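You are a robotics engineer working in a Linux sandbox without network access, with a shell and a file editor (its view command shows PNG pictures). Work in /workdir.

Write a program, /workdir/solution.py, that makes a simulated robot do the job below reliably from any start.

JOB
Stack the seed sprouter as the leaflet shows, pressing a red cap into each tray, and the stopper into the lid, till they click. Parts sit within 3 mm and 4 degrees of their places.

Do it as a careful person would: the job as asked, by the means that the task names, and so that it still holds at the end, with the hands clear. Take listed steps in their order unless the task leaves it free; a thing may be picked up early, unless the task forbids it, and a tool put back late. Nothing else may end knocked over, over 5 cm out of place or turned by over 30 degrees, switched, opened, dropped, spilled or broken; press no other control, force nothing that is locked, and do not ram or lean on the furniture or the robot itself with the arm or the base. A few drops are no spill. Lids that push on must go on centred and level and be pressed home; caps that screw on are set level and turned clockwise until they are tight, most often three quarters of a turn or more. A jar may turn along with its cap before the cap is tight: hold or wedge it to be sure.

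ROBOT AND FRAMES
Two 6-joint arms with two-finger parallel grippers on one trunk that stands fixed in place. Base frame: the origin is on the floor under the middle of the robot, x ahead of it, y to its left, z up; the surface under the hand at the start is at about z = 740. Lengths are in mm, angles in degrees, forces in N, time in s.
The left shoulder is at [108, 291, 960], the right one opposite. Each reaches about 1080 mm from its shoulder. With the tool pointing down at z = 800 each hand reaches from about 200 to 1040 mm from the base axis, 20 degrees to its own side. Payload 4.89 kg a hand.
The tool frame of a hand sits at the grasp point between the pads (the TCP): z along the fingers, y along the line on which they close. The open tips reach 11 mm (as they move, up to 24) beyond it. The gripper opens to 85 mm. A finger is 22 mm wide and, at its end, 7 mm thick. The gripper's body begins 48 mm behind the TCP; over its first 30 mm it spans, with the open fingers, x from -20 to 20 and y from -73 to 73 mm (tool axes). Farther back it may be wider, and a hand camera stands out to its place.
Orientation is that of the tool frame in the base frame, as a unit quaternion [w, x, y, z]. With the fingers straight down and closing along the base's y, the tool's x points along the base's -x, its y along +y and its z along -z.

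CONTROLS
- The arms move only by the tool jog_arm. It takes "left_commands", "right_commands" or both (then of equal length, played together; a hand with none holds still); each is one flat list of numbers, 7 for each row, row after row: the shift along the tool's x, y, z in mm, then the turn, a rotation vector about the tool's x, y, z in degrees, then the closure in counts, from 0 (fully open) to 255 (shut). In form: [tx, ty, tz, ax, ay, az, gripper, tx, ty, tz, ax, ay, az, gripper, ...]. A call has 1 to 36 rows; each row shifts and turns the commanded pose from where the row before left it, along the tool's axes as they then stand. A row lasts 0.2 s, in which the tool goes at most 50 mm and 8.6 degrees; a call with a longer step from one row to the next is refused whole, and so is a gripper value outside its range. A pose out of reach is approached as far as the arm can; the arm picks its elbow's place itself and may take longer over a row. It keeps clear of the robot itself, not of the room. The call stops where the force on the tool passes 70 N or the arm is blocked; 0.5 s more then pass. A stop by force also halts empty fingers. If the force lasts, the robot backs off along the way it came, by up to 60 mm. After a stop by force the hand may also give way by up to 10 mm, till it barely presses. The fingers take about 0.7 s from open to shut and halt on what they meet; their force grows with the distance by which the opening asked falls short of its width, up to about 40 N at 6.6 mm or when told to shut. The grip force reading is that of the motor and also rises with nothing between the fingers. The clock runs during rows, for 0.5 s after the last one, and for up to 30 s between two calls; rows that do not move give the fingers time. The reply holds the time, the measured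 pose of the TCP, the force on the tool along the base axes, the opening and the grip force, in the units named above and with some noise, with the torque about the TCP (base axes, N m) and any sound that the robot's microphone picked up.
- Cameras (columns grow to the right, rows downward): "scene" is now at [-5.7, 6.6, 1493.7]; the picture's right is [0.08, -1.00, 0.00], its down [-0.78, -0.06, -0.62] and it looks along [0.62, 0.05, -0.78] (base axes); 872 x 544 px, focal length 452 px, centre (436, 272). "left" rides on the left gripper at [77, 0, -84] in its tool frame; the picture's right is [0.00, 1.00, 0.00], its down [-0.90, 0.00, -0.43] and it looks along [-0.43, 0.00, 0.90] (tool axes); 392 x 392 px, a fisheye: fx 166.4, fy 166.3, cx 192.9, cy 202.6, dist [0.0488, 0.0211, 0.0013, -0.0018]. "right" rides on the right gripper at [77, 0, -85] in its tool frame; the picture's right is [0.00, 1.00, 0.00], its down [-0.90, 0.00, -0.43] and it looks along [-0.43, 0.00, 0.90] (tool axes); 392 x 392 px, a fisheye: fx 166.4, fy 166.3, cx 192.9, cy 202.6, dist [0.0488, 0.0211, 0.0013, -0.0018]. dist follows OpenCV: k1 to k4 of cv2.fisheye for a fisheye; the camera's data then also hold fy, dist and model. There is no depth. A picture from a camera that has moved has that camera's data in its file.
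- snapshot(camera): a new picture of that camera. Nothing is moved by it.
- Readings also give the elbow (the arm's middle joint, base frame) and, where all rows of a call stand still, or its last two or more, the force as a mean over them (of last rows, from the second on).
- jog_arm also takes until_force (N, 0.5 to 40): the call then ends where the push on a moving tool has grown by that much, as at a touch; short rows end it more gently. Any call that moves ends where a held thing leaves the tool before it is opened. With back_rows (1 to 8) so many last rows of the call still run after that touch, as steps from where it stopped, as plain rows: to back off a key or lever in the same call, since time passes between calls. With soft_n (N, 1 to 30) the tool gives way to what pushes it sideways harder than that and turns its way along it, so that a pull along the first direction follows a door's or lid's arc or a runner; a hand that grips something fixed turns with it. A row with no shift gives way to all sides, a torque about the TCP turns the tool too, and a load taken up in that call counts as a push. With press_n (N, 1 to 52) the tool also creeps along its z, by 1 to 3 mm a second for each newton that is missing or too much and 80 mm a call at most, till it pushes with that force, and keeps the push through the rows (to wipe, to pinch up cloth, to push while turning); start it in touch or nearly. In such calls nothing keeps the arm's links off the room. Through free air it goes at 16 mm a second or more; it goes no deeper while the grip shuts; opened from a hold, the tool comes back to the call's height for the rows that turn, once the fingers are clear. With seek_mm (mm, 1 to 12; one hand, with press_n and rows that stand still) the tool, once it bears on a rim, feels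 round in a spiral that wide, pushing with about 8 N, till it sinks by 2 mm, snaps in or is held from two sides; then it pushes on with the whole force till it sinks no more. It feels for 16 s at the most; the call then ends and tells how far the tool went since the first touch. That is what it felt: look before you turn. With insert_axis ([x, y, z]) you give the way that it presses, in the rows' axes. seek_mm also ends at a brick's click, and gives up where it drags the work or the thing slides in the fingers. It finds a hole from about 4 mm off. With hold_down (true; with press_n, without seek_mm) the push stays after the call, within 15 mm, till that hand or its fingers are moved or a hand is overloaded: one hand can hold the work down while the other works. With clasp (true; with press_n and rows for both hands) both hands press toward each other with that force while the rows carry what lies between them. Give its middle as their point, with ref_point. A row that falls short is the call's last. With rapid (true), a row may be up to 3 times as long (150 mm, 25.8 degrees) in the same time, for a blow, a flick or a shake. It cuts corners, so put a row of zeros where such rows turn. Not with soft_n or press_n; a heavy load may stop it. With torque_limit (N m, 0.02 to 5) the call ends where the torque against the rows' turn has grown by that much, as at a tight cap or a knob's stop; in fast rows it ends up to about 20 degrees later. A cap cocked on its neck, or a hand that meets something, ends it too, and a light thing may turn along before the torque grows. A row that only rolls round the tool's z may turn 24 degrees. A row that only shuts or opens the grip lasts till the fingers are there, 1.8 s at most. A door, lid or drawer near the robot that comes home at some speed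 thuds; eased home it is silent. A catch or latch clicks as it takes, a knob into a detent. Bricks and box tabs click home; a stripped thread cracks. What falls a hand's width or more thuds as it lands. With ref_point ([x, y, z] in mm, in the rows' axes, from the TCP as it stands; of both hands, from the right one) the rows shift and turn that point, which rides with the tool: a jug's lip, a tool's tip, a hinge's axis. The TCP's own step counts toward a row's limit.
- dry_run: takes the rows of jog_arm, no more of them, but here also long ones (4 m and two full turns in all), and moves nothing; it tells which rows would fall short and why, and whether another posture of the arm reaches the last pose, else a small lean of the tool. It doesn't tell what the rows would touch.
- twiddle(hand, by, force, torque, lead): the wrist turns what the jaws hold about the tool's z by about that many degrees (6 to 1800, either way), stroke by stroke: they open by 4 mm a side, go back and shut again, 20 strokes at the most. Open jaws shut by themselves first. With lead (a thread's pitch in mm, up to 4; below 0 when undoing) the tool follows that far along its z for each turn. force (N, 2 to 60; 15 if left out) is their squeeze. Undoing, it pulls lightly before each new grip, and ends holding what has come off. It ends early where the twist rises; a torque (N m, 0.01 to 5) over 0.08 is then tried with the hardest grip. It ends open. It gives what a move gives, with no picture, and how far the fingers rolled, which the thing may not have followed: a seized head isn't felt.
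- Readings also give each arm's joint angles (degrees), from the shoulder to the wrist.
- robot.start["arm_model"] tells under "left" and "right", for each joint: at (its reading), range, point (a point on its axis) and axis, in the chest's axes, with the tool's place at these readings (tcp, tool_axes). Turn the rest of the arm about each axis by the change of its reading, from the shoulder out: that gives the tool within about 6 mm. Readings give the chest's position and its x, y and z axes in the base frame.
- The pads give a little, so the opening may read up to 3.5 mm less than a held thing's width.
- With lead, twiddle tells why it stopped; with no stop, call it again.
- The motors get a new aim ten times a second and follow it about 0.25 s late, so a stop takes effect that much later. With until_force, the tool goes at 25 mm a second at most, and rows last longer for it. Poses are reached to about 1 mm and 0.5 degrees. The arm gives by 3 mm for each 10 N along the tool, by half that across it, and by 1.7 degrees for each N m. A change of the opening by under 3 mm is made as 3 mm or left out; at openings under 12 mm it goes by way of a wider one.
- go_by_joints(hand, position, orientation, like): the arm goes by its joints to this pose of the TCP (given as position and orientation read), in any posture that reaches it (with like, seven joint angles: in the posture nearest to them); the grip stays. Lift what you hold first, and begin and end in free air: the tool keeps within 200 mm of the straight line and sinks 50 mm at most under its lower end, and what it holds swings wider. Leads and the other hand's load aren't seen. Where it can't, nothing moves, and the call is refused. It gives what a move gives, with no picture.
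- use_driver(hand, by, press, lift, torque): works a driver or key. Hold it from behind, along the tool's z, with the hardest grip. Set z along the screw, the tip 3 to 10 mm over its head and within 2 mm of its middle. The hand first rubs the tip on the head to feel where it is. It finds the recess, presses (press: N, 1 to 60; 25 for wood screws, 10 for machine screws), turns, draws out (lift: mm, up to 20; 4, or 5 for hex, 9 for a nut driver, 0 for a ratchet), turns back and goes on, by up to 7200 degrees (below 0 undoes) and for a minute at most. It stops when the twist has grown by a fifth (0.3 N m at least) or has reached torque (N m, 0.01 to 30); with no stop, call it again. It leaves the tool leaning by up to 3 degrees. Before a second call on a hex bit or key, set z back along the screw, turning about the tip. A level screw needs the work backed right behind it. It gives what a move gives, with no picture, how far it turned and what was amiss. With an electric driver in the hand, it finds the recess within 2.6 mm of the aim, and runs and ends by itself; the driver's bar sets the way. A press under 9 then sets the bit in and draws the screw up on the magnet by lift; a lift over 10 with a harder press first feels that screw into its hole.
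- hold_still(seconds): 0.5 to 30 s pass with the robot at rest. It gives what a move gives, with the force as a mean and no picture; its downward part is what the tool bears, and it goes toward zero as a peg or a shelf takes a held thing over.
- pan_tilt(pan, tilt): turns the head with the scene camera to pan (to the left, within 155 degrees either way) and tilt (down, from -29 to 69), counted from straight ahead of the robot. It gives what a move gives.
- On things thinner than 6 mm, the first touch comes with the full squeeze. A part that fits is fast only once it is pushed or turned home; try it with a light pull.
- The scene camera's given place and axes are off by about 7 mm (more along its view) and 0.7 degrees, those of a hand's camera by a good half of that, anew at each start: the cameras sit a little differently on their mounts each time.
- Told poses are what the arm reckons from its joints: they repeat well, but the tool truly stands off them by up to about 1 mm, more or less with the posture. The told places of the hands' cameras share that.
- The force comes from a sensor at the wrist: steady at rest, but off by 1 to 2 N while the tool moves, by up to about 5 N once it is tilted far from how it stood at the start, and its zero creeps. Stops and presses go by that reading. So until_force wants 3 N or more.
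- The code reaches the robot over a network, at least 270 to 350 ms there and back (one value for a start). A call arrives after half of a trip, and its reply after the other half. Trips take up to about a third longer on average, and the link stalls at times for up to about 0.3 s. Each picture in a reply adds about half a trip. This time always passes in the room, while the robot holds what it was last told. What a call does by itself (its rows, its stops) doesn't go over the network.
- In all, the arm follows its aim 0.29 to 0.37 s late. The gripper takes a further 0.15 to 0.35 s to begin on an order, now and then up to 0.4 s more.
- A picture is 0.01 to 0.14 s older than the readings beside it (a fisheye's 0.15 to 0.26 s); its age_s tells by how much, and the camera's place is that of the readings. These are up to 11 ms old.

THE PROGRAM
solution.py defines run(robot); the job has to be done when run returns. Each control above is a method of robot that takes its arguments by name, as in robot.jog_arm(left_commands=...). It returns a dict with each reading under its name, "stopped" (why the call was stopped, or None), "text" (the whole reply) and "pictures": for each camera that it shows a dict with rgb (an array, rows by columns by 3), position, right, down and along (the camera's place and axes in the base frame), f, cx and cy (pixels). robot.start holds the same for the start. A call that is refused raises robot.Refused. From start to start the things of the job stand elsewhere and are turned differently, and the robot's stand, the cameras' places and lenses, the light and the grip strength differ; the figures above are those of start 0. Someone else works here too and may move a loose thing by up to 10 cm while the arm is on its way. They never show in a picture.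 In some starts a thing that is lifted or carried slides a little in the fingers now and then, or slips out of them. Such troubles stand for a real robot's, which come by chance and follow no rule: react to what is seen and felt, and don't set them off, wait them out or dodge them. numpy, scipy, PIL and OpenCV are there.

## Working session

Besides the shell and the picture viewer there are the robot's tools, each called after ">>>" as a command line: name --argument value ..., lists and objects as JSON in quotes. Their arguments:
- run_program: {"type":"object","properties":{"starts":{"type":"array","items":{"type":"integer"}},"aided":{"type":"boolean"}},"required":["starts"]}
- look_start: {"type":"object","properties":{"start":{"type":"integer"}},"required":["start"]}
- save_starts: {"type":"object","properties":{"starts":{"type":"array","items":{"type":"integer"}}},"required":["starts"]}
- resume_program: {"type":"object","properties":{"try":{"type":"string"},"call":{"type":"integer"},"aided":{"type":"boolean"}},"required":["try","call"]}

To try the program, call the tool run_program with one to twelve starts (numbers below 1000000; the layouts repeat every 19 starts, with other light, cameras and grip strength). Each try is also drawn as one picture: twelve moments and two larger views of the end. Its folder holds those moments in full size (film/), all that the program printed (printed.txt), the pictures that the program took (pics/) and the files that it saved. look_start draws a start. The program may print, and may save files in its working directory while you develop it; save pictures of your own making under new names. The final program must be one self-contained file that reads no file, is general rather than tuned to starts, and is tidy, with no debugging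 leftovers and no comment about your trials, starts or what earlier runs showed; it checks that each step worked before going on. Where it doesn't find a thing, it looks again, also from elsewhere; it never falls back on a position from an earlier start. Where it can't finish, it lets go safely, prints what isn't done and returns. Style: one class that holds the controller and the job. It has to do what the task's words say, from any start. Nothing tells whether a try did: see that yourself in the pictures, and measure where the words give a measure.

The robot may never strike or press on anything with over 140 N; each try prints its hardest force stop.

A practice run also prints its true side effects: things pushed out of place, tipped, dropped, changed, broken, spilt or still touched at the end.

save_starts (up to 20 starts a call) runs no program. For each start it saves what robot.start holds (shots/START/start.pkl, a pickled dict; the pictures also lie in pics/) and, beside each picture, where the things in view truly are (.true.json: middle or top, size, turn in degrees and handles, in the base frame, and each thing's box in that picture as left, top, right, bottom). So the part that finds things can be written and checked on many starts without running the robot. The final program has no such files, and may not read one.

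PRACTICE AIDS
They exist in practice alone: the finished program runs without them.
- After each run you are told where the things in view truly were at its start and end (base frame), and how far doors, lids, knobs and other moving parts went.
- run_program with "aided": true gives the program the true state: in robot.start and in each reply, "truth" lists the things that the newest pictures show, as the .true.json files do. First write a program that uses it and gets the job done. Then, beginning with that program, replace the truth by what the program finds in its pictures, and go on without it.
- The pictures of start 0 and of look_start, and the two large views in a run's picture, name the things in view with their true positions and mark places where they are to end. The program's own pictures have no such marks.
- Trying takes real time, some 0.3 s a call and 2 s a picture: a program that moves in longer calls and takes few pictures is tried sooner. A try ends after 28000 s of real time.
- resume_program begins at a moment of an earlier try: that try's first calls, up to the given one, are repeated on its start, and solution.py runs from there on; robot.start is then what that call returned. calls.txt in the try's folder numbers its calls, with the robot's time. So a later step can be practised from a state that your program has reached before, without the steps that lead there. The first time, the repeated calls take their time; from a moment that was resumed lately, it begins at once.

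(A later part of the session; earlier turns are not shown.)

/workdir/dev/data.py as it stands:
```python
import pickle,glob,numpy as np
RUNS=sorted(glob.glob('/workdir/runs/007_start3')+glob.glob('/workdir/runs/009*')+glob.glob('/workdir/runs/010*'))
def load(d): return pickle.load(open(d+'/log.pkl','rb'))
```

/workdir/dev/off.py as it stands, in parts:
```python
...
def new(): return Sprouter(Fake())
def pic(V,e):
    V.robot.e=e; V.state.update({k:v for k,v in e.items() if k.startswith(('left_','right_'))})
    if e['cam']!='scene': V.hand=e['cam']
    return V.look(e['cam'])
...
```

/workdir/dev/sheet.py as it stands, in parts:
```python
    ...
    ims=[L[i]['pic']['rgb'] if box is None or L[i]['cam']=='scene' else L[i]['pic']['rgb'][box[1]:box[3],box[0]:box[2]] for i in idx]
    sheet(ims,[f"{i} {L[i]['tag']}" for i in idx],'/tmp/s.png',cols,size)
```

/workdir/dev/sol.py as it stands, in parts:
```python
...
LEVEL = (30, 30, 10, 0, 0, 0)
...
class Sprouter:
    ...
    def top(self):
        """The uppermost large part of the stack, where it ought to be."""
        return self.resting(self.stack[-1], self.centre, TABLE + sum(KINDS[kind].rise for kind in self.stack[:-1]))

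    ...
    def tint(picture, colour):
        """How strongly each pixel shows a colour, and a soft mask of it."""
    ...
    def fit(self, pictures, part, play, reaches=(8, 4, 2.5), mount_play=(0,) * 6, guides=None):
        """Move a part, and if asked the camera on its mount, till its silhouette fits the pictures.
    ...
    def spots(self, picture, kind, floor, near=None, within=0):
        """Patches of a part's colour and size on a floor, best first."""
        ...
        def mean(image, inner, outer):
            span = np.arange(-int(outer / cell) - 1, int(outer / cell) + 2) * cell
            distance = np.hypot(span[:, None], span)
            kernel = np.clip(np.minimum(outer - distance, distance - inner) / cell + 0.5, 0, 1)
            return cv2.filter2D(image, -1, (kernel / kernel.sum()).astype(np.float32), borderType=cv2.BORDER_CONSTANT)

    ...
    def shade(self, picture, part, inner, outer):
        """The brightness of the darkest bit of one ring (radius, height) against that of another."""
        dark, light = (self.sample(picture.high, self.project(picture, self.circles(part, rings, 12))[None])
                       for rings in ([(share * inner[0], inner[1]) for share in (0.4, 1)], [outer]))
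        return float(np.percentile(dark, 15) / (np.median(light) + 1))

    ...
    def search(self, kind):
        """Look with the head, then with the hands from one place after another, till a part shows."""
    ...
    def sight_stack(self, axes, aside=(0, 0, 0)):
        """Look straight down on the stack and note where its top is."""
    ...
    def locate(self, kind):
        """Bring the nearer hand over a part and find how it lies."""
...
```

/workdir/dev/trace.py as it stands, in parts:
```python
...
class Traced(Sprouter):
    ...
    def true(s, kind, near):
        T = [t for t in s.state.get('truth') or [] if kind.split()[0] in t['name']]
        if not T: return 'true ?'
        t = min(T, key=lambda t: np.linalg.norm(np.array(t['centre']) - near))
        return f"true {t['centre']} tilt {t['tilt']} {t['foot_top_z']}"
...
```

```bash
cd /workdir && for s in 2 5 6; do echo == $s; cut -c1-260 runs/018_start$s/log.txt | head -24; done; python3 - <<'E'
import pickle, numpy as np
d = pickle.load(open('shots/0/start.pkl','rb'))
print(d.keys())
import json
print(json.dumps(d['arm_model'])[:3000])
for s in (2,5,6):
    L = pickle.load(open(f'runs/018_start{s}/log.pkl','rb'))
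    print('==', s)
    for i,e in enumerate(L[:22]):
        h = e['cam'] if e['cam']!='scene' else 'left'
        print(i, e['tag'][:20], e['cam'], e[h+'_position'], e[h+'_joint angles'], e[h+'_elbow'])
E
```

```text
== 2
  28.7 calibrate RAISED the left camera does not make out the bowl
  35.5 #6 l recover() -> None 
  63.2 calibrate RAISED the left camera does not make out the bowl
  70.0 #13 l recover() -> None 
 111.5 calibrate RAISED the left hand does not reach [678. 222. 830.]
 115.6 #21 l recover() -> None 
 123.7 #21 l recover() -> None 
 132.0 #21 l recover() -> None 
 140.2 #21 l recover() -> None 
 148.4 #21 l recover() -> None 
 156.5 #21 l recover() -> None 
 164.6 #21 l recover() -> None 
 172.7 #21 l recover() -> None 
 181.0 #21 l recover() -> None 
 189.1 #21 l recover() -> None 
== 5
  20.6 calibrate RAISED the left hand does not reach [680. 227. 830.]
  24.5 #2 l recover() -> None 
  32.9 #2 l recover() -> None 
  41.2 #2 l recover() -> None 
  49.6 #2 l recover() -> None 
  58.0 #2 l recover() -> None 
  66.4 #2 l recover() -> None 
  74.8 #2 l recover() -> None 
  83.2 #2 l recover() -> None 
  91.5 #2 l recover() -> None 
 100.0 #2 l recover() -> None 
 108.3 #2 l recover() -> None 
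 116.8 #2 l recover() -> None 
== 6
      fit 5 <bowl [731.1 100.4 740. ] ax [0.0, 0.0, 1.0] m 0.91> tilt 0.0
  26.1 #5 l calibrate() -> None [ 3.5  2.2 -3.  -0.1  0.2  0.2] [731.1 100.4]
  37.0 calibrate RAISED the right hand does not reach [808. 100. 930.]
  41.0 #5 r recover() -> None 
      fit 5 <bowl [731.1 100.4 740. ] ax [0.0, 0.0, 1.0] m 0.94> tilt 0.0
  66.4 #11 l calibrate() -> None [ 3.5  2.2 -3.2 -0.1  0.3 -0. ] [731.1 100.4]
  77.5 calibrate RAISED the right hand does not reach [808. 100. 930.]
  81.6 #11 r recover() -> None 
      fit 5 <bowl [731.1 100.3 740. ] ax [0.0, 0.0, 1.0] m 0.92> tilt 0.0
 106.7 #17 l calibrate() -> None [ 3.8  1.8 -3.1 -0.2  0.   0.3] [731.1 100.3]
 117.7 calibrate RAISED the right hand does not reach [808. 100. 930.]
 121.8 #17 r recover() -> None 
      fit 5 <bowl [731.2 100.3 740. ] ax [0.0, 0.0, 1.0] m 0.93> tilt 0.0
 147.0 #23 l calibrate() -> None [ 4.8  2.5 -3.5 -0.2 -0.7  1.1] [731.2 100.3]
 158.2 calibrate RAISED the right hand does not reach [808. 100. 930.]
 162.3 #23 r recover() -> None 
 182.6 calibrate RAISED the left hand does not reach [731. 177. 830.]
 186.6 #26 l recover() -> None 
 195.0 #26 l recover() -> None 
 203.4 #26 l recover() -> None 
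 211.8 #26 l recover() -> None 
 220.3 #26 l recover() -> None 
 228.7 #26 l recover() -> None 
 237.2 #26 l recover() -> None 
dict_keys(['stopped', 'text', 't', 'left_position', 'left_orientation', 'left_force', 'left_wrist_torque', 'left_gripper_width', 'left_grip_force', 'left_joint angles', 'left_elbow', 'right_position', 'right_orientation', 'right_force', 'right_wrist_torque', 'right_gripper_width', 'right_grip_force', 'right_joint angles', 'right_elbow', 'chest position', 'chest axes', 'head pan, tilt', 'pictures', 'arm_model'])
{"left": {"at": [-20.4, -9.34, 0.0, 115.91, 106.64, 90.04, -20.33], "range": [[-170.0, 170.0], [-95.0, 112.0], [0.0, 0.0], [2.0, 164.0], [-66.0, 273.0], [-170.0, 170.0], [-175.0, 175.0]], "point": [[60.0, 420.0, 0.0], [108.1, 290.7, 0.0], [108.1, 290.7, 0.0], [-2.2, 389.4, 419.4], [350.0, 520.4, 307.5], [394.2, 401.3, 307.5], [488.0, 436.3, 207.6]], "axis": [[0.0, 0.0, -1.0], [-0.3485, 0.9373, 0.0], [0.0, 0.0, 0.0], [-0.3485, 0.9373, 0.0], [0.3485, -0.9373, 0.0], [0.9373, 0.3485, 0.0011], [-0.0008, -0.0011, 1.0]], "slides": [false, false, false, false, false, false, false], "tcp": [488.1, 436.4, 65.6], "tool_axes": [[-1.0, -0.0011, -0.0008], [-0.0011, 1.0, 0.0011], [0.0008, 0.0011, -1.0]]}, "right": {"at": [29.77, 22.69, 0.0, 74.6, 97.35, 90.02, 29.75], "range": [[-170.0, 170.0], [-95.0, 112.0], [0.0, 0.0], [2.0, 164.0], [-66.0, 273.0], [-170.0, 170.0], [-175.0, 175.0]], "point": [[60.0, -420.0, 0.0], [-8.5, -300.2, 0.0], [-8.5, -300.2, 0.0], [198.8, -332.5, 392.1], [536.4, -139.5, 342.4], [473.3, -29.2, 342.4], [560.2, 20.4, 242.5]], "axis": [[0.0, 0.0, 1.0], [-0.4965, 0.8681, 0.0], [0.0, 0.0, 0.0], [-0.4965, 0.8681, 0.0], [0.4965, -0.8681, 0.0], [-0.8681, -0.4965, -0.001], [0.001, 0.0003, -1.0]], "slides": [false, false, false, false, false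, false, false], "tcp": [560.4, 20.5, 100.4], "tool_axes": [[-1.0, -0.0002, -0.001], [-0.0002, 1.0, 0.0003], [0.001, 0.0003, -1.0]]}}
== 2
0  green tray scene [560.1, 379.7, 1120.0] [-10.9, -1.1, 0.0, 94.4, 93.3, 90.0, -10.9] [54.0, 412.0, 1384.8]
1 calibrate green tray left [752.3, 159.5, 929.6] [10.2, 37.2, 0.0, 71.7, 108.8, 90.0, 10.2] [312.0, 368.1, 1299.1]
2 calibrate green tray left [679.5, 68.5, 830.1] [18.8, 39.8, 0.0, 83.4, 123.0, 90.1, -71.1] [315.0, 326.0, 1287.1]
3 calibrate green tray left [755.0, 144.4, 929.9] [11.3, 38.2, 0.0, 70.0, 108.3, 89.9, 11.2] [316.1, 361.9, 1294.1]
4 calibrate green tray left [679.1, 68.9, 829.7] [18.7, 39.7, 0.0, 83.6, 123.2, 90.0, -71.3] [314.9, 326.1, 1287.0]
5 calibrate green tray left [755.2, 145.4, 930.8] [11.2, 38.1, 0.0, 70.1, 108.3, 89.9, 11.0] [316.1, 362.0, 1295.0]
6 calibrate green tray left [678.6, 67.5, 830.5] [18.8, 39.7, 0.0, 83.5, 123.1, 90.0, -71.0] [313.9, 325.9, 1287.1]
7  green tray scene [559.4, 379.3, 1119.3] [-10.9, -1.3, 0.0, 94.8, 93.7, 90.0, -10.8] [51.8, 410.9, 1385.1]
8 calibrate green tray left [751.3, 159.7, 929.1] [10.2, 37.2, 0.0, 71.7, 108.6, 90.1, 10.3] [312.0, 367.9, 1298.8]
9 calibrate green tray left [679.7, 68.4, 829.9] [18.7, 39.7, 0.0, 83.5, 123.2, 89.9, -71.6] [315.1, 326.1, 1287.1]
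10 calibrate green tray left [754.7, 145.1, 930.3] [11.2, 37.9, 0.0, 70.4, 108.7, 89.9, 11.4] [315.0, 362.2, 1294.9]
11 calibrate green tray left [678.0, 67.9, 829.7] [18.8, 39.7, 0.0, 83.6, 123.1, 89.9, -71.2] [315.0, 326.0, 1286.9]
12 calibrate green tray left [755.8, 144.9, 930.8] [11.2, 38.3, 0.0, 69.7, 108.0, 90.0, 11.0] [317.0, 361.8, 1293.8]
13 calibrate green tray left [679.3, 68.9, 829.9] [18.8, 39.8, 0.0, 83.4, 123.1, 90.2, -71.1] [315.2, 325.8, 1287.0]
14  green tray scene [557.7, 380.2, 1118.9] [-11.1, -1.6, 0.0, 95.2, 93.9, 89.8, -10.9] [50.0, 411.0, 1385.0]
15 calibrate green tray left [752.5, 159.6, 929.1] [10.2, 37.3, 0.0, 71.5, 108.6, 90.2, 10.4] [312.0, 367.0, 1298.0]
16 calibrate green tray left [678.4, 68.3, 830.0] [18.8, 39.6, 0.0, 83.7, 123.2, 90.2, -71.1] [314.0, 326.0, 1287.0]
17 calibrate green tray left [678.7, 222.3, 830.1] [5.7, 32.6, 0.0, 96.3, 129.2, 89.7, 95.5] [287.0, 390.1, 1317.9]
18 calibrate green tray left [755.2, 144.8, 929.8] [11.2, 38.3, 0.0, 69.7, 107.8, 89.9, 11.2] [317.0, 362.0, 1293.0]
19 calibrate green tray left [679.0, 68.4, 829.5] [18.8, 39.8, 0.0, 83.4, 123.1, 90.3, -71.3] [315.0, 326.1, 1287.0]
20 calibrate green tray left [755.5, 146.2, 930.6] [11.2, 38.0, 0.0, 70.2, 108.5, 90.0, 11.2] [315.8, 362.0, 1294.8]
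21 calibrate green tray left [677.7, 67.9, 830.0] [18.8, 39.6, 0.0, 83.7, 123.3, 89.9, -71.3] [314.1, 326.1, 1286.9]
== 5
0  green tray scene [559.9, 379.8, 1119.8] [-10.9, -1.1, 0.0, 94.5, 93.4, 90.0, -10.9] [53.1, 412.4, 1384.9]
1 calibrate green tray left [768.4, 145.6, 930.4] [11.0, 39.9, 0.0, 67.0, 106.9, 90.0, 11.0] [326.1, 360.8, 1286.1]
2 calibrate green tray left [680.5, 72.8, 829.5] [18.4, 39.7, 0.0, 83.7, 123.3, 90.2, -71.8] [315.1, 327.9, 1287.1]
== 6
0  green tray scene [559.6, 379.9, 1119.8] [-10.9, -1.1, 0.0, 94.5, 93.4, 90.0, -10.9] [53.1, 412.1, 1384.8]
1 calibrate green tray left [817.4, 99.2, 929.5] [13.6, 49.8, 0.0, 49.5, 99.2, 90.0, 13.6] [374.0, 336.9, 1235.0]
2 calibrate green tray left [730.0, 18.7, 830.0] [21.1, 48.2, 0.0, 67.7, 115.9, 90.2, -68.8] [353.1, 299.1, 1243.0]
3 calibrate green tray left [730.0, 172.5, 830.1] [9.4, 39.9, 0.0, 83.2, 123.2, 89.8, 99.0] [327.9, 369.0, 1286.0]
4 calibrate green tray left [807.2, 95.2, 829.7] [14.0, 53.0, 0.0, 58.6, 111.5, 89.9, 14.3] [387.8, 331.1, 1215.8]
5 calibrate green tray left [759.8, 95.5, 830.0] [14.8, 47.0, 0.0, 70.0, 116.8, 89.9, 14.6] [358.1, 334.0, 1250.2]
6  green tray scene [559.2, 379.2, 1120.3] [-10.9, -1.1, 0.0, 94.3, 93.1, 90.0, -11.0] [53.9, 412.1, 1384.8]
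7 calibrate green tray left [820.1, 100.2, 930.6] [13.5, 50.1, 0.0, 48.7, 98.9, 90.2, 13.7] [376.0, 336.9, 1233.0]
8 calibrate green tray left [731.5, 24.1, 829.6] [20.6, 48.0, 0.0, 68.2, 116.3, 90.1, -69.1] [353.0, 302.0, 1245.1]
9 calibrate green tray left [731.7, 177.4, 830.0] [9.1, 39.9, 0.0, 83.2, 123.2, 90.1, 98.7] [327.8, 370.2, 1286.1]
10 calibrate green tray left [807.8, 100.3, 830.0] [13.7, 52.8, 0.0, 58.8, 111.4, 90.0, 13.8] [387.0, 332.8, 1217.0]
11 calibrate green tray left [761.3, 100.8, 829.4] [14.4, 46.9, 0.0, 70.3, 117.2, 89.9, 14.3] [359.0, 335.7, 1250.8]
12  green tray scene [559.6, 380.4, 1119.5] [-11.0, -1.1, 0.0, 94.5, 93.4, 90.0, -11.2] [53.0, 412.0, 1385.1]
13 calibrate green tray left [818.7, 99.6, 931.3] [13.5, 49.9, 0.0, 49.0, 99.0, 90.0, 13.9] [374.1, 337.1, 1233.9]
14 calibrate green tray left [731.0, 23.4, 830.6] [20.7, 48.0, 0.0, 68.0, 116.0, 90.0, -69.3] [353.0, 302.1, 1245.2]
15 calibrate green tray left [731.4, 176.9, 830.5] [9.0, 39.8, 0.0, 83.4, 123.4, 89.7, 99.1] [327.9, 370.9, 1287.0]
16 calibrate green tray left [807.1, 100.3, 829.0] [13.7, 52.8, 0.0, 59.0, 111.6, 90.1, 13.4] [386.8, 332.9, 1216.9]
17 calibrate green tray left [760.8, 100.8, 830.1] [14.3, 46.7, 0.0, 70.6, 117.4, 89.6, 14.7] [358.0, 337.1, 1252.2]
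18  green tray scene [560.4, 378.3, 1121.2] [-10.6, -1.1, 0.0, 94.3, 93.4, 90.3, -10.8] [54.1, 412.2, 1384.8]
19 calibrate green tray left [818.1, 99.6, 929.2] [13.6, 50.0, 0.0, 49.0, 98.8, 90.1, 13.8] [374.9, 337.0, 1233.0]
20 calibrate green tray left [731.0, 24.3, 830.0] [20.6, 47.9, 0.0, 68.2, 116.1, 90.1, -69.2] [352.9, 302.0, 1244.9]
21 calibrate green tray left [731.1, 177.7, 829.4] [8.9, 39.8, 0.0, 83.6, 123.8, 89.6, 98.8] [328.1, 371.1, 1287.0]
```

View /workdir/runs/018_start5/film.png

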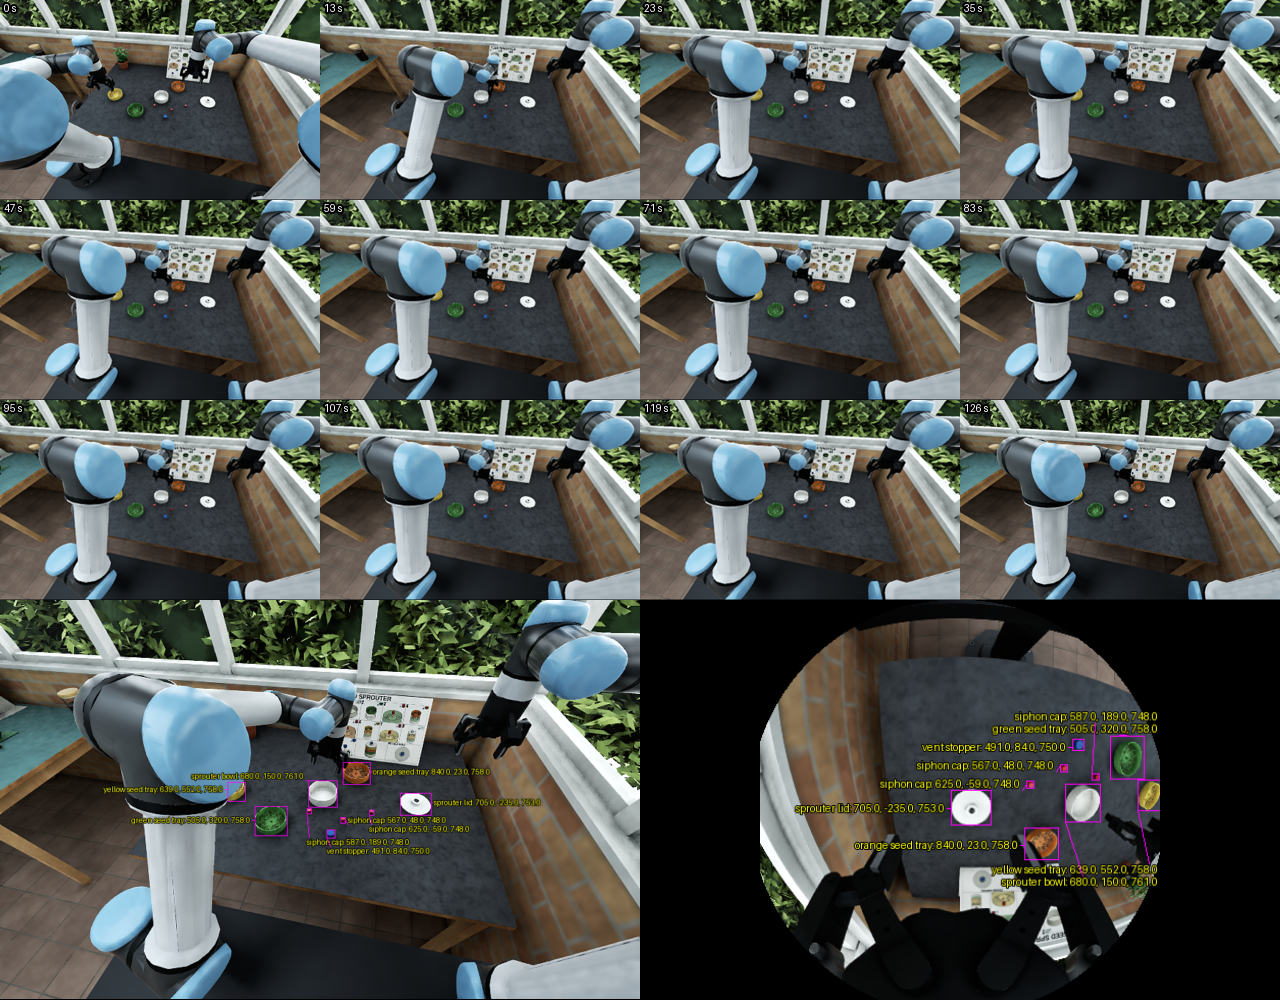

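```bash
cd /workdir && cat dev/off.py | head -60; ls shots/0 shots/0/pics; python3 - <<'E'
import json, glob, numpy as np
B = {'L': (60,420), 'R': (60,-420)}
for s in range(19):
    T = {}
    for f in glob.glob(f'shots/{s}/pics/*.true.json'):
        d = json.load(open(f)); d = d if isinstance(d, list) else d.get('things', d)
        for t in d:
            c = t.get('centre') or t.get('middle')
            T[(t['name'], tuple(np.round(c[:2])))] = c
    out = []
    for (n, _), c in sorted(T.items()):
        if 'leaf' in n or 'pot' in n or 'plant' in n: continue
        l, r = (np.hypot(c[0]-b[0], c[1]-b[1]) for b in B.values())
        out.append(f"{n.split()[0][:3] if 'sprouter' not in n else n.split()[1]} {l:.0f}/{r:.0f}")
    print(s, ' | '.join(out))
E
```

```text
# offline harness: feeds logged pictures to the solution's own vision
import sys,json,time; sys.path[:0]=['/workdir/dev']
from data import *; from sol import *
np.set_printoptions(precision=2,suppress=True,linewidth=200)
NAME={'bowl':'bowl','green tray':'green','orange tray':'orange','yellow tray':'yellow','lid':'lid','cap':'cap','stopper':'stopper'}
K={v:k for k,v in NAME.items()}
class Fake:
    start={}
    def snapshot(s,camera): return {'pictures':{camera:s.e['pic']}}
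def new(): return Sprouter(Fake())
def pic(V,e):
    V.robot.e=e; V.state.update({k:v for k,v in e.items() if k.startswith(('left_','right_'))})
    if e['cam']!='scene': V.hand=e['cam']
    return V.look(e['cam'])
def truths(d): return json.load(open(f"/workdir/shots/{int(d.split('start')[1])%19}/pics/000_scene.true.json"))['things']
def cal(V,L,T):
    b=np.array([t for t in T if 'bowl' in t['name']][0]['centre'])
    for h in ('left','right'):
        P=[pic(V,e) for e in L if e['tag']=='cal' and e['cam']==h]
        G=[V.fit([p],V.spots(p,'bowl',740,b,60)[0],LEVEL,reaches=(14,6,2.5)) for p in P]
        V.fit(P,V.resting('bowl',b,740),FLAT,(8,8,4,2.5),(5,5,8,1,1,1),G)
shots/0:
pics
start.pkl

shots/0/pics:
000_left.json
000_left.png
000_left.true.json
000_right.json
000_right.png
000_right.true.json
000_scene.json
000_scene.png
000_scene.true.json
0 gre 600/1082 | ora 769/704 | sip 496/576 | sip 418/755 | sip 500/894 | bowl 611/735 | lid 889/575 | ven 717/989 | yel 765/902
1 gre 509/771 | ora 950/768 | sip 654/457 | sip 805/774 | sip 802/845 | bowl 708/708 | lid 906/513 | ven 658/974 | yel 812/957
2 gre 548/702 | ora 705/633 | sip 821/738 | sip 773/981 | sip 900/933 | bowl 676/842 | lid 988/710 | ven 807/1031 | yel 602/997
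3 gre 433/647 | ora 792/738 | sip 616/573 | sip 799/873 | sip 787/924 | bowl 586/772 | lid 733/546 | ven 512/858 | yel 733/1078
4 gre 477/605 | ora 844/650 | sip 664/355 | sip 669/519 | sip 784/803 | bowl 668/668 | lid 999/607 | ven 535/862 | yel 652/922
5 gre 456/863 | ora 875/897 | sip 629/690 | sip 575/805 | sip 741/670 | bowl 676/842 | lid 919/671 | ven 546/663 | yel 594/1131
6 gre 538/893 | ora 988/916 | sip 713/551 | sip 595/768 | sip 669/921 | bowl 742/848 | lid 804/687 | ven 755/971 | yel 716/1114
7 gre 583/1037 | ora 912/787 | sip 594/635 | sip 885/593 | sip 816/692 | bowl 722/778 | lid 1019/718 | ven 829/856 | yel 808/1001
8 gre 494/918 | ora 804/728 | sip 731/529 | sip 779/550 | sip 736/774 | bowl 611/735 | lid 574/532 | ven 693/1075 | yel 747/937
9 gre 412/799 | ora 818/729 | sip 693/511 | sip 632/609 | sip 731/797 | bowl 611/735 | lid 822/467 | ven 522/903 | yel 733/1095
10 gre 528/826 | ora 790/802 | sip 712/526 | sip 672/648 | sip 730/860 | bowl 611/735 | lid 861/607 | ven 637/915 | yel 766/1006
11 gre 461/625 | ora 821/779 | sip 921/420 | sip 859/602 | sip 954/727 | bowl 701/638 | lid 1040/616 | ven 537/701 | yel 739/879
12 gre 439/973 | ora 752/697 | sip 582/478 | sip 508/697 | sip 832/864 | bowl 586/772 | lid 845/545 | ven 529/876 | yel 628/966
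13 gre 493/839 | ora 837/787 | sip 612/622 | sip 548/732 | sip 881/682 | bowl 654/772 | lid 995/650 | ven 797/866 | yel 862/1077
14 gre 509/879 | ora 782/850 | sip 650/583 | sip 829/543 | sip 823/616 | bowl 611/735 | lid 870/756 | ven 591/1015 | yel 739/1066
15 gre 564/854 | ora 864/833 | sip 763/483 | sip 804/561 | sip 787/649 | bowl 680/739 | lid 951/686 | ven 556/1021 | yel 751/1012
16 gre 631/902 | ora 973/744 | sip 623/572 | sip 585/618 | sip 744/602 | bowl 722/778 | lid 850/532 | ven 778/994 | yel 889/885
17 gre 436/755 | ora 828/849 | sip 586/690 | sip 861/620 | sip 857/746 | bowl 680/739 | lid 640/485 | ven 447/890 | yel 665/1014
18 gre 623/1066 | ora 841/801 | sip 705/679 | sip 684/708 | sip 660/991 | bowl 676/842 | lid 876/643 | ven 736/1022 | yel 873/1177
```

```bash
cd /workdir && cat dev/sheet.py | head -40; cat > /tmp/a.py <<'E'
import sys; sys.path[:0]=['/workdir/dev']
from off import *
import pickle
L = pickle.load(open('/workdir/runs/018_start2/log.pkl','rb'))
V = new(); V.stack=['bowl']; V.centre=np.array([680.,150])
ims=[]
for i in (1,2,4,16,17):
    p = pic(V, L[i]); 
    sp = V.spots(p,'bowl',740,V.top().base,130)
    for s in sp:
        f = V.fit([p], s, LEVEL, reaches=(14,6,2.5))
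        print(i, s.base, round(s.score,2), f.base, round(f.match,2), round(V.shade(p,f,(5,27),(25,10)),2), p.grey)
    m = V.tint(p,'white')[1]
    ims.append(np.vstack([p.raw['rgb'], np.repeat((m*255).astype(np.uint8)[...,None],3,2)]))
cv2.imwrite('/tmp/s.png', np.hstack(ims[:4])[...,::-1])
E
python3 /tmp/a.py
```

```text
import sys,pickle,numpy as np,cv2
def sheet(ims,tags,out,cols=3,size=600):
    rows=(len(ims)+cols-1)//cols
    M=np.zeros((rows*size,cols*size,3),np.uint8)
    for i,(im,t) in enumerate(zip(ims,tags)):
        k=size/max(im.shape[:2])
        im=cv2.resize(im,None,fx=k,fy=k,interpolation=cv2.INTER_CUBIC)[:size,:size].copy()
        cv2.putText(im,str(t),(5,18),0,0.55,(255,255,0),1,cv2.LINE_AA)
        M[(i//cols)*size:(i//cols)*size+im.shape[0],(i%cols)*size:(i%cols)*size+im.shape[1]]=im
    cv2.imwrite(out,M[...,::-1])
if __name__=='__main__':
    L=pickle.load(open(sys.argv[1]+'/log.pkl','rb'))
    idx=eval(sys.argv[2]) if len(sys.argv)>2 else range(len(L))
    box=eval(sys.argv[3]) if len(sys.argv)>3 else None
    cols=int(sys.argv[4]) if len(sys.argv)>4 else 3
    size=int(sys.argv[5]) if len(sys.argv)>5 else 600
    ims=[L[i]['pic']['rgb'] if box is None or L[i]['cam']=='scene' else L[i]['pic']['rgb'][box[1]:box[3],box[0]:box[2]] for i in idx]
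    sheet(ims,[f"{i} {L[i]['tag']}" for i in idx],'/tmp/s.png',cols,size)
1 [679.  144.2 740. ] 0.9 [678.63 144.97 746.76] 0.97 1.06 67.66666412353516
2 [659.88 156.38 740.  ] 0.59 [658.48 157.81 718.18] 0.22 1.05 70.0
4 [659.34 156.74 740.  ] 0.59 [659.24 158.49 719.15] 0.22 1.04 63.33333206176758
16 [660.51 156.78 740.  ] 0.59 [674.42 152.03 747.76] 0.97 1.08 67.0
17 [669.95 159.51 740.  ] 0.59 [669.85 158.02 712.31] 0.21 1.04 69.66666412353516
```

View /tmp/s.png

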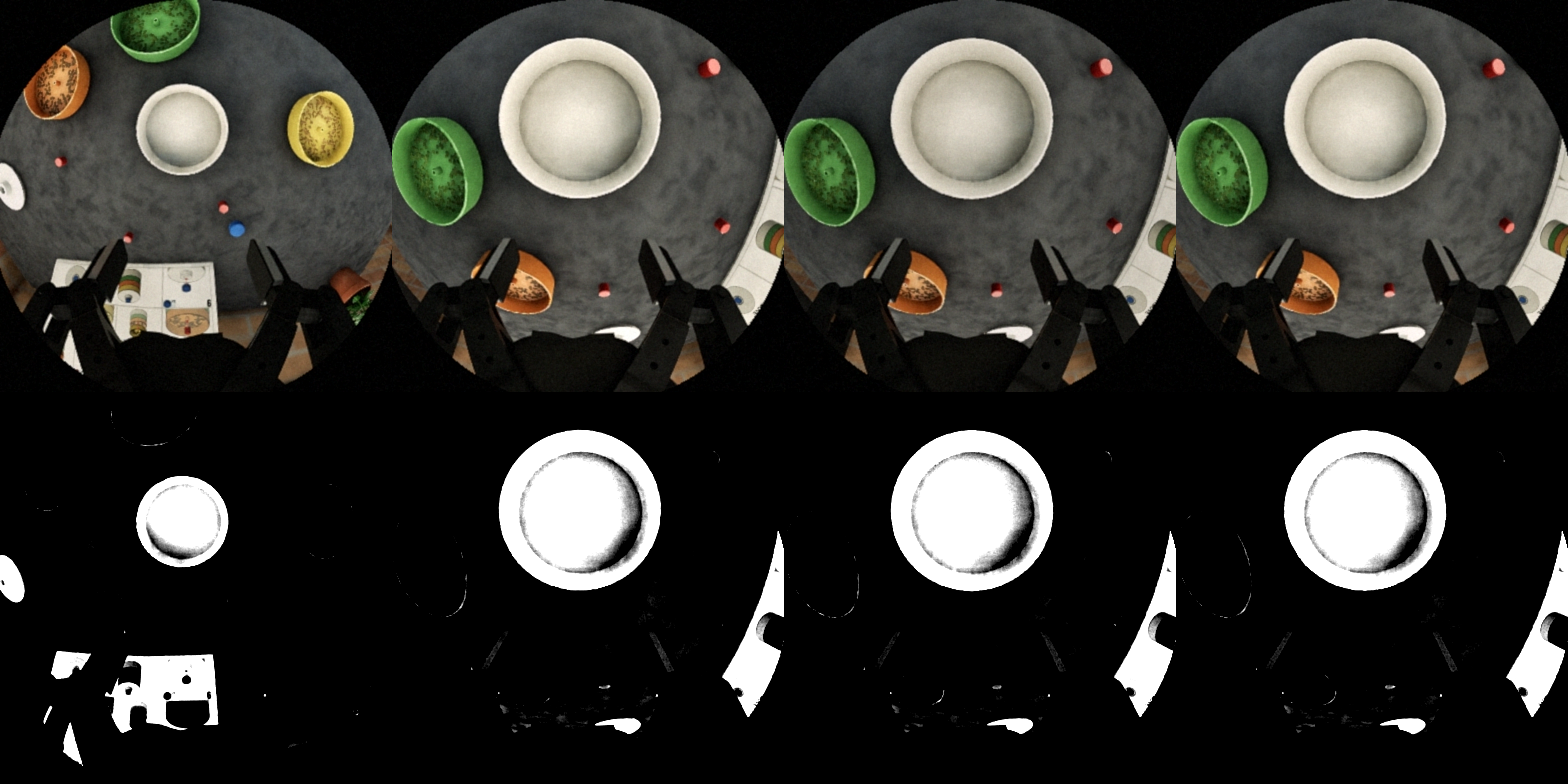

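```bash
cd /workdir && cut -c1-200 runs/018_start4/log.txt | grep "sight_stack\|calibrate\|offset\|touch(\|RAISED\|^      p" | sed 's/(R(yaw/(/; s/ lean 0))//; s/-> pic//; s/tilt.*//' | awk '$1>190 || $1=="p"' | awk 'NR>8' | head -75; echo; cut -c1-220 runs/018_start3/log.txt | grep -B6 -A14 "slipped" | grep -v "^      p" | head -50
```

```text
      p [581.8  -1.9 828.1] [-0.7  0.4 14.8]
      p [581.9  -2.  828. ] [-1.4  0.3 18.8]
      p [581.6  -2.  827.1] [-3.3  1.5 22.3]
      p [581.5  -2.  828.4] [-0.4  0.7  0.1]
      p [581.7  -2.1 857.5] [-0.3  0.5 -0.5]
 202.1 #25 r touch(30.10) -> False at [ 594.2 -257.6  779.3] F [0.  0.2 0.9]
 209.0 #26 r sight_stack( -20  centre [580.9  -2.4] true [581.0, -1.0, 793.0] 
 220.6 #26 r touch(24.89, 4) -> True at [560.1 -57.5 843.4] F [0.5 0.2 1.1]
 222.2 #26 r touch(7.89, 4) -> True at [560.1 -57.5 843.4] F [0.3 0.3 1.3]
 222.2 #26 r offset() -> [ 0.7 -1.6] 
 233.3 #27 r sight_stack( -20  centre [580.5  -2.4] true [580.0, -2.0, 822.0] 
 243.3 locate RAISED the cap is not where it was
 270.0 #32 r touch(29.80) -> False at [ 474.1 -107.2  769.8] F [0.2 0.6 0.8]
 277.0 #33 r sight_stack( -0  centre [580.4  -2.4] true [580.0, -2.0, 822.0] 
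 287.9 #33 r touch(29.20, 4) -> True at [580.8  -2.6 846.3] F [0.  0.4 1.5]
 289.7 #33 r touch(8.20, 6) -> True at [581.   -2.5 846.3] F [-0.1  0.2  1.7]
      p [579.9  -2.6 882.2] [ 0.1  0.4 -0.1]
      p [581.   -2.4 869.5] [-0.2  0.5  0.6]
      p [579.8  -2.4 869.7] [0.5 0.3 0.4]
      p [579.9  -2.4 869.8] [0.1 0.  0.5]
      p [581.   -2.5 868.7] [-0.1  0.5  0.5]
      p [581.   -2.4 857. ] [0.1 0.4 2.3]
 304.6 #33 r touch(18) -> True at [581.   -2.4 857. ] F [0.1 0.4 2.3]
      p [581.2  -2.3 856.9] [0.1 0.2 4.7]
      p [581.4  -2.2 856.7] [-1.6 -1.2 11.4]
      p [581.   -2.4 855.8] [-0.8 -1.6 13.5]
      p [581.   -2.4 857.1] [0.  0.6 0.8]
      p [581.   -2.3 886.1] [ 0.2  0.5 -0.2]
 314.3 #34 r sight_stack( -0  centre [579.8  -3.3] true [580.0, -2.0, 822.0] 
 335.8 #37 l touch(29.70) -> False at [691.  194.1 779.7] F [0.1 0.3 0. ]
 343.0 #38 l sight_stack( -0  centre [580.6  -3. ] true [580.0, -2.0, 822.0] 
 356.2 #38 l touch(25.67, 4) -> True at [581.  -62.  872.6] F [-0.8  0.1  0.3]
 357.9 #38 l touch(7.67, 4) -> True at [581.  -62.  872.6] F [-0.5  0.2  0.1]
 357.9 #38 l offset() -> [-0.1 -2.2] 
 368.8 #39 l sight_stack( -0  centre [581.9  -2.4] true [581.0, -2.0, 851.0] 
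 390.8 #42 r touch(29.90) -> False at [ 328.6 -187.3  769.9] F [0.3 0.4 0.5]
 399.7 #43 r sight_stack( -0  centre [581.4  -2.8] true [581.0, -2.0, 851.0] 
 412.2 #43 r touch(29.20, 4) -> True at [581.4  -2.3 875.2] F [0.2 0.6 1.1]
 414.1 #43 r touch(8.10, 6) -> True at [581.5  -2.1 875.1] F [0.1 0.5 1.6]
      p [581.6  -3.1 911.4] [0.  0.2 0.1]
      p [580.6  -2.5 898.6] [0.5 0.5 0.5]
      p [581.8  -2.5 898.5] [-0.1  0.6  0.6]
      p [581.8  -3.5 898.8] [-0.4  0.6 -0.2]
      p [581.6  -2.3 897.6] [0.  0.  0.1]
      p [581.6  -2.2 886.1] [0.  0.2 1.1]
 428.9 #43 r touch(18) -> True at [581.6  -2.2 886.1] F [0.  0.2 1.1]
      p [581.4  -2.2 885.8] [ 1.2 -0.6  6.5]
      p [581.7  -2.1 885.7] [-0.6 -1.1 10.8]
      p [581.7  -2.7 884.8] [-2.6  0.1 13.5]
      p [581.6  -2.4 886. ] [0.3 0.4 0.6]
      p [581.7  -2.5 915.7] [ 0.1  0.4 -0.4]
 437.8 #44 r sight_stack( -0  centre [581.  -3.] true [581.0, -2.0, 851.0] 
 457.8 #47 r touch(29.90) -> False at [ 665.5 -375.9  778.1] F [0.2 0.4 0.4]
 466.7 #48 r sight_stack( -0  centre [581.2  -3.1] true [581.0, -2.0, 851.0] 
 479.7 #48 r touch(24.60, 4) -> True at [581.5  -3.4 900.1] F [ 0.4 -0.1  0.8]
 481.3 #48 r touch(7.80, 4) -> True at [581.6  -3.3 900.1] F [0.1 0.1 1. ]
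 481.3 #48 r offset() -> [ 1.  -2.3] 
 488.7 #49 r sight_stack( -0  centre [579.5  -1.3] true [580.0, 0.0, 876.0] 
 507.9 #52 l touch(29.80) -> False at [575.2 270.7 775.5] F [-0.3  0.5  0.4]
 515.9 #53 l sight_stack( -0  centre [580.4  -1. ] true [580.0, 0.0, 876.0] 
 529.2 #53 l touch(26.10, 4) -> True at [580.8  -1.5 918.1] F [0.3 0.1 1. ]
 531.0 #53 l touch(8.20, 6) -> True at [580.9  -1.7 918.1] F [0.1 0.2 1.2]
      p [581.   -0.8 952.5] [ 0.   0.3 -0.3]
      p [579.7  -0.7 939.3] [0.  0.4 0.1]
      p [580.7  -1.  939.5] [ 0.   0.3 -0.2]
      p [580.9  -1.1 927.7] [-0.5  0.2  0.5]
 543.6 #53 l touch(18) -> True at [580.9  -1.1 927.7] F [-0.5  0.2  0.5]
      p [581.   -1.5 927.6] [-0.6  0.4  4.7]
      p [581.1  -1.5 927.3] [-1.1  0.9  8.7]
      p [581.   -2.1 927.2] [ 0.   1.  14.4]
      p [580.9  -1.9 927.1] [-0.2  0.  18.5]
      p [581.  -2. 927.] [-0.8  0.2 24.6]
      p [581.2  -1.6 926. ] [-1.1  0.9 26.6]
      p [580.3  -1.6 926.8] [-0.2  0.3 -0.5]
      p [580.5  -1.5 935.2] [-0.1  0.3 -0.6]

 410.0 #40 l check_top(R(yaw -0 lean 0), pic) -> None centre [578.2 149.9] true [579.0, 149.0, 851.0] tilt 0 [833.0, 869.0]
 417.6 #41 r stands(pic, <lid [ 529.3 -142.7  740. ] ax [0.0, 0.0, 1.0] m 0.98>) -> True shade 0.99
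 417.6 #41 r locate(lid) -> <lid [ 529.3 -142.7  740. ] ax [0.0, 0.0, 1.0] m 0.98> true [530.0, -143.0, 753.0] tilt 0 [740.0, 767.0]
 417.6 #41 r choose_grasp(<lid [ 529.3 -142.7  740. ] ax [0.0, 0.0, 1.0] m 0.98>) -> ([ 529.3 -142.7  778. ], R(yaw -0 lean 0), 0) clear 137
 430.6 #42 r touch(29.30) -> False at [ 529.9 -142.9  777.4] F [ 0.2 -0.7  0.9]
   STOP stopped in row 5 (right hand): the held thing left the tool; the commanded pose is now the measured one
 434.8 pick RAISED the lid slipped out of the fingers
 439.8 #43 r recover() -> None 
 442.5 #44 r stands(pic, <lid [ 529.1 -142.1  740. ] ax [0.0, 0.0, 1.0] m 0.98>) -> True shade 0.99
 442.5 #44 r locate(lid) -> <lid [ 529.1 -142.1  740. ] ax [0.0, 0.0, 1.0] m 0.98> true [530.0, -143.0, 754.0] tilt 0 [740.0, 767.0]
 442.5 #44 r choose_grasp(<lid [ 529.1 -142.1  740. ] ax [0.0, 0.0, 1.0] m 0.98>) -> ([ 529.1 -142.1  778. ], R(yaw -0 lean 0), 0) clear 137
 454.5 #45 r touch(30.70) -> False at [ 528.5 -141.7  777.5] F [ 0.  -0.6  0.7]
 458.7 #45 r pick(<lid [ 529.1 -142.1  740. ] ax [0.0, 0.0, 1.0] m 0.98>) -> R(yaw -0 lean 0) w 35.2 load <lid [-0.8  0.  37.4] ax [0.0, 0.0, -1.0] m 0.00> is [ 529.3 -141.9  882.3] true [530.0, -142.0, 897.0] tilt 0 [88
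 462.5 #46 r sight_stack(R(yaw -0 lean 0)) -> pic centre [578.1 149.9] true [579.0, 149.0, 851.0] tilt 0 [833.0, 869.0]
 462.5 #46 r check_load(pic) -> None w 35.2 load <lid [-0.8  0.  37.4] ax [0.0, 0.0, -1.0] m 0.00> is [656.5 149.4 881.7] true [657.0, 149.0, 896.0] tilt 0 [882.0, 910.0]
 476.3 #46 r touch(25.50, 4) -> True at [577.7 150.3 898.9] F [-0.1 -0.7  0.7]
 478.0 #46 r touch(7.50, 4) -> True at [577.6 150.3 898.9] F [-0.2 -0.8  1.1]
 478.0 #46 r offset() -> [-0.9 -0.6] 
 482.4 #46 r put_in(R(yaw -0 lean 0)) -> None 
 484.3 #47 r sight_stack(R(yaw -0 lean 0)) -> pic centre [578.7 150.8] true [580.0, 150.0, 876.0] tilt 0 [862.0, 889.0]
      fit 2 <lid [578.4 150.4 864. ] ax [-0.02, -0.03, 1.0] m 0.96> tilt 2.0
```

```bash
cd /workdir && awk '$2>215 && $2<236' runs/018_start4/calls.txt; cut -c1-200 runs/018_start4/log.txt | grep "sight_stack\|calibrate\|offset\|check_load\|pick(" | sed 's/(R(yaw/(/; s/ lean 0))//; s/-> pic//; s/tilt.*//' | head -16; for s in 1 3; do echo == $s; cut -c1-200 runs/018_start$s/log.txt | grep "sight_stack\|calibrate\|offset" | sed 's/(R(yaw/(/; s/ lean 0))//; s/-> pic//; s/tilt.*//; s/sight_stack//' ; done
```

```text
118 215.7 s jog_arm
119 220.6 s jog_arm
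120 222.2 s jog_arm
121 223.6 s jog_arm
122 225.4 s jog_arm
123 226.9 s jog_arm
124 228.5 s jog_arm
125 230.1 s jog_arm
126 231.5 s jog_arm
127 233.3 s jog_arm
128 233.6 s snapshot
129 235.4 s jog_arm
130 235.7 s snapshot
  25.5 #5 l calibrate() -> None [-6.5  0.3 -7.6  0.   0.  -0.4] [580.7  -0.8]
  49.5 #10 r calibrate() -> None [-5.5 -1.3  0.8  0.   0.9 -0.4] [580.2  -0.8]
  71.8 #12 l pick(<green tray [397.9  82.7 740. ] ax [0.0, 0.0, 1.0] m 0.89>) -> R(yaw -0 lean 0) w 4.8 load <green tray [ 0.  58.7 39.3] ax [-0.0, 0.0, -1.0] m 0.00> is [397.8  84.  803. ] true [398.
  75.2 #13 l sight_stack( -0  centre [580.5  -0.7] true [580.0, 0.0, 761.0] 
  75.2 #13 l check_load(pic) -> None w 4.8 load <green tray [ 0.  58.7 39.3] ax [-0.0, 0.0, -1.0] m 0.00> is [656.8  57.9 801.7] true [657.0, 58.0, 820.0] 
  89.7 #13 l offset() -> [-0.2  0.1] 
 101.0 #14 l sight_stack( -0  centre [581.6  -2.1] true [581.0, -1.0, 793.0] 
 122.3 #17 l pick(<cap [734.9  17.2 740. ] ax [0.0, 0.0, 1.0] m 0.93>) -> R(yaw -0 lean 0) w 15.6 load <cap [ 0.   0.  29.6] ax [0.0, 0.0, -1.0] m 0.00> is [734.1  16.4 833.6] true [733.0, 16.0, 842.0
 124.4 #18 l sight_stack( -0  centre [581.6  -2. ] true [581.0, -1.0, 793.0] 
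 124.4 #18 l check_load(pic) -> None w 15.6 load <cap [ 0.   0.  29.6] ax [0.0, 0.0, -1.0] m 0.00> is [658.7  -1.4 832.4] true [658.0, -2.0, 841.0] 
 167.3 #19 l sight_stack( -0  centre [581.6  -1.8] true [581.0, -1.0, 793.0] 
 205.9 #25 r pick(<orange tray [ 614.  -202.7  740. ] ax [0.0, 0.0, 1.0] m 0.96>) -> R(yaw -20 lean 0) w 4.4 load <orange tray [ 0.  58.7 39.5] ax [0.0, 0.0, -1.0] m 0.00> is [ 614.3 -202.5  832.4] tr
 209.0 #26 r sight_stack( -20  centre [580.9  -2.4] true [581.0, -1.0, 793.0] 
 209.0 #26 r check_load(pic) -> None w 4.1 load <orange tray [ 0.  58.7 39.5] ax [0.0, 0.0, -1.0] m 0.00> is [673.4  27.1 832.1] true [673.0, 27.0, 850.0] 
 222.2 #26 r offset() -> [ 0.7 -1.6] 
 233.3 #27 r sight_stack( -20  centre [580.5  -2.4] true [580.0, -2.0, 822.0] 
== 1
  25.3 #5 l calibrate() -> None [-2.3 -0.4  4.4 -0.3  0.5  0.5] [629.   -1.1]
  48.8 #10 r calibrate() -> None [-4.   3.3  2.2 -0.3  0.4  0.6] [629.2  -0.4]
  74.7 #13 l ( -0  centre [628.8  -1. ] true [630.0, 0.0, 761.0] 
  88.9 #13 l offset() -> [-0.2  0.1] 
  99.3 #14 l ( -0  centre [628.   -1.5] true [629.0, -1.0, 793.0] 
 126.6 #18 r ( -0  centre [628.   -1.2] true [629.0, -1.0, 793.0] 
 159.9 #19 r ( -0  centre [627.9  -0.7] true [629.0, 0.0, 793.0] 
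 183.7 #23 r ( -0  centre [628.1  -0.5] true [629.0, 0.0, 793.0] 
 195.2 #23 r offset() -> [-1.1 -0. ] 
 209.3 #24 r ( -0  centre [628.9  -0.9] true [630.0, 0.0, 822.0] 
 237.9 #28 l ( -0  centre [628.8  -1.4] true [630.0, 0.0, 822.0] 
 271.6 #29 l ( -0  centre [628.5  -2.9] true [630.0, -2.0, 822.0] 
 296.2 #33 l ( -0  centre [628.6  -3.2] true [630.0, -2.0, 822.0] 
 306.6 #33 l offset() -> [-0.4 -2.1] 
 317.3 #34 l ( -0  centre [628.5  -1.9] true [629.0, -1.0, 851.0] 
 346.7 #38 r ( -0  centre [628.6  -1.5] true [629.0, -1.0, 851.0] 
 389.3 #39 r ( -0  centre [628.5  -0.2] true [629.0, 0.0, 851.0] 
 415.4 #43 r ( -0  centre [628.6   0.2] true [629.0, 0.0, 851.0] 
 425.9 #43 r offset() -> [-0.6  0.6] 
 434.2 #44 r ( -0  centre [628.7  -0.1] true [630.0, 0.0, 876.0] 
 465.1 #48 l ( -0  centre [628.4  -0.7] true [630.0, 0.0, 876.0] 
 501.2 #49 l ( -0  centre [628.9  -1. ] true [630.0, 0.0, 876.0] 
== 3
  26.0 #5 l calibrate() -> None [-1.8  1.1 -3.5  0.1  0.  -0.1] [579.  150.6]
  51.0 #10 r calibrate() -> None [-1.9  0.7 -5.3 -0.3  1.  -0.1] [579.  150.5]
  77.8 #13 l ( -0  centre [578.9 150.8] true [580.0, 150.0, 761.0] 
  92.7 #13 l offset() -> [-0.   0.2] 
 104.0 #14 l ( -0  centre [578.1 151.7] true [579.0, 151.0, 793.0] 
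 137.7 #18 r ( -0  centre [578.2 151.2] true [579.0, 151.0, 793.0] 
 176.7 #19 r ( -0  centre [578.5 151.9] true [579.0, 151.0, 793.0] 
 201.8 #23 r ( -0  centre [578.4 151.9] true [579.0, 151.0, 793.0] 
 213.9 #23 r offset() -> [-0.6  1.3] 
 225.2 #24 r ( -0  centre [578.2 151. ] true [579.0, 150.0, 822.0] 
 256.2 #28 l ( -0  centre [578.3 151.1] true [579.0, 150.0, 822.0] 
 290.9 #29 l ( -0  centre [577.8 150.9] true [579.0, 150.0, 822.0] 
 321.6 #33 l ( -0  centre [577.8 151.1] true [579.0, 150.0, 822.0] 
 337.0 #33 l offset() -> [-1.2  0.5] 
 349.7 #34 l ( -0  centre [578.3 150.5] true [579.0, 150.0, 851.0] 
 375.5 #38 l ( -0  centre [578.8 150.8] true [579.0, 150.0, 851.0] 
 407.7 #39 l ( -0  centre [578.2 149.9] true [579.0, 149.0, 851.0] 
 462.5 #46 r ( -0  centre [578.1 149.9] true [579.0, 149.0, 851.0] 
 478.0 #46 r offset() -> [-0.9 -0.6] 
 484.3 #47 r ( -0  centre [578.7 150.8] true [580.0, 150.0, 876.0] 
 519.0 #51 l ( -40  centre [578.4 150.8] true [580.0, 150.0, 876.0] 
 557.7 #52 l ( -40  centre [578.4 151.5] true [580.0, 150.0, 876.0] 
```

```bash
cd /workdir && cat > /tmp/b.py <<'E'
import re,sys,numpy as np
np.set_printoptions(precision=1,suppress=True)
for run in sys.argv[1:]:
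    print('==',run)
    H={}; V={}; Lc={}
    for l in open(run+'/log.txt'):
        m=re.search(r'#\d+ (.) (pick|check_load).*load <(\w+).* is \[([^\]]*)\] true \[([^\]]*)\]',l)
        if m:
            a=np.array(m[4].split(),float)[:2]; b=np.array(m[5].split(','),float)[:2]
            H.setdefault((m[1], 'small' if m[3] in('cap','stopper') else 'large'),[]).append(a-b)
        m=re.search(r'#\d+ (.) sight_stack.*centre \[([^\]]*)\] true \[([^\]]*)\]',l)
        if m: V.setdefault(m[1],[]).append(np.array(m[2].split(),float)-np.array(m[3].split(','),float)[:2])
        m=re.search(r'#\d+ (.) locate.*> <[a-z ]+\[([^\]]*)\].*true \[([^\]]*)\]',l)
        if m: Lc.setdefault(m[1],[]).append(np.array(m[2].split(),float)[:2]-np.array(m[3].split(','),float)[:2])
    for h in 'lr':
        print(h,'held large',np.mean(H.get((h,'large'),[[np.nan]*2]),0),len(H.get((h,'large'),[])),'held small',np.mean(H.get((h,'small'),[[np.nan]*2]),0),'stack',np.mean(V[h],0),len(V[h]),'locate',np.mean(Lc[h],0),len(Lc[h]))
E
python3 /tmp/b.py runs/016_start0 runs/016_start12 runs/018_start1 runs/018_start3 runs/018_start4
cat > /tmp/a.py <<'E'
import sys; sys.path[:0]=['/workdir/dev']
from off import *
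import pickle
ims=[]
for r in '016_start0 016_start12 018_start1 018_start3 018_start4'.split():
    L = pickle.load(open(f'/workdir/runs/{r}/log.pkl','rb'))
    ims.append(cv2.resize(L[4]['pic']['rgb'][20:240,80:300],None,fx=1.6,fy=1.6,interpolation=cv2.INTER_CUBIC))
cv2.imwrite('/tmp/s.png', np.hstack(ims)[...,::-1])
E
python3 /tmp/a.py
```

```text
== runs/016_start0
l held large [1.1 0.1] 6 held small [1.4 0.1] stack [1.2 0.7] 14 locate [1.7 0.8] 7
r held large [ 0.2 -0.1] 4 held small [nan nan] stack [0.4 0.1] 4 locate [0.5 0.5] 2
== runs/016_start12
l held large [ 0.2 -0.1] 4 held small [ 1.2 -0.7] stack [ 0.9 -1.4] 10 locate [ 1.2 -1.4] 6
r held large [ 0.  -0.3] 4 held small [ 0.6 -0.6] stack [-0.3 -0.7] 6 locate [ 0.6 -0.9] 3
== runs/018_start1
l held large [-0.3  0. ] 4 held small [-0.7 -0.7] stack [-1.2 -1. ] 8 locate [-0.3 -1.4] 4
r held large [ 0.  -0.5] 4 held small [0.1 0.2] stack [-0.8 -0.4] 8 locate [-0.1 -0.8] 4
== runs/018_start3
l held large [-0.1  0.1] 4 held small [-0.3  0.4] stack [-1.   0.9] 10 locate [-0.2  0.2] 5
r held large [-0.5  0. ] 4 held small [-0.1  0.2] stack [-0.8  0.8] 6 locate [-0.5  0.6] 4
== runs/018_start4
l held large [-0.5  0.4] 4 held small [0.8 0.5] stack [ 0.6 -0.8] 8 locate [ 1.2 -0.9] 4
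r held large [0.6 0.1] 4 held small [ 1.1 -0.3] stack [ 0.1 -1. ] 8 locate [ 0.6 -0.6] 5
```

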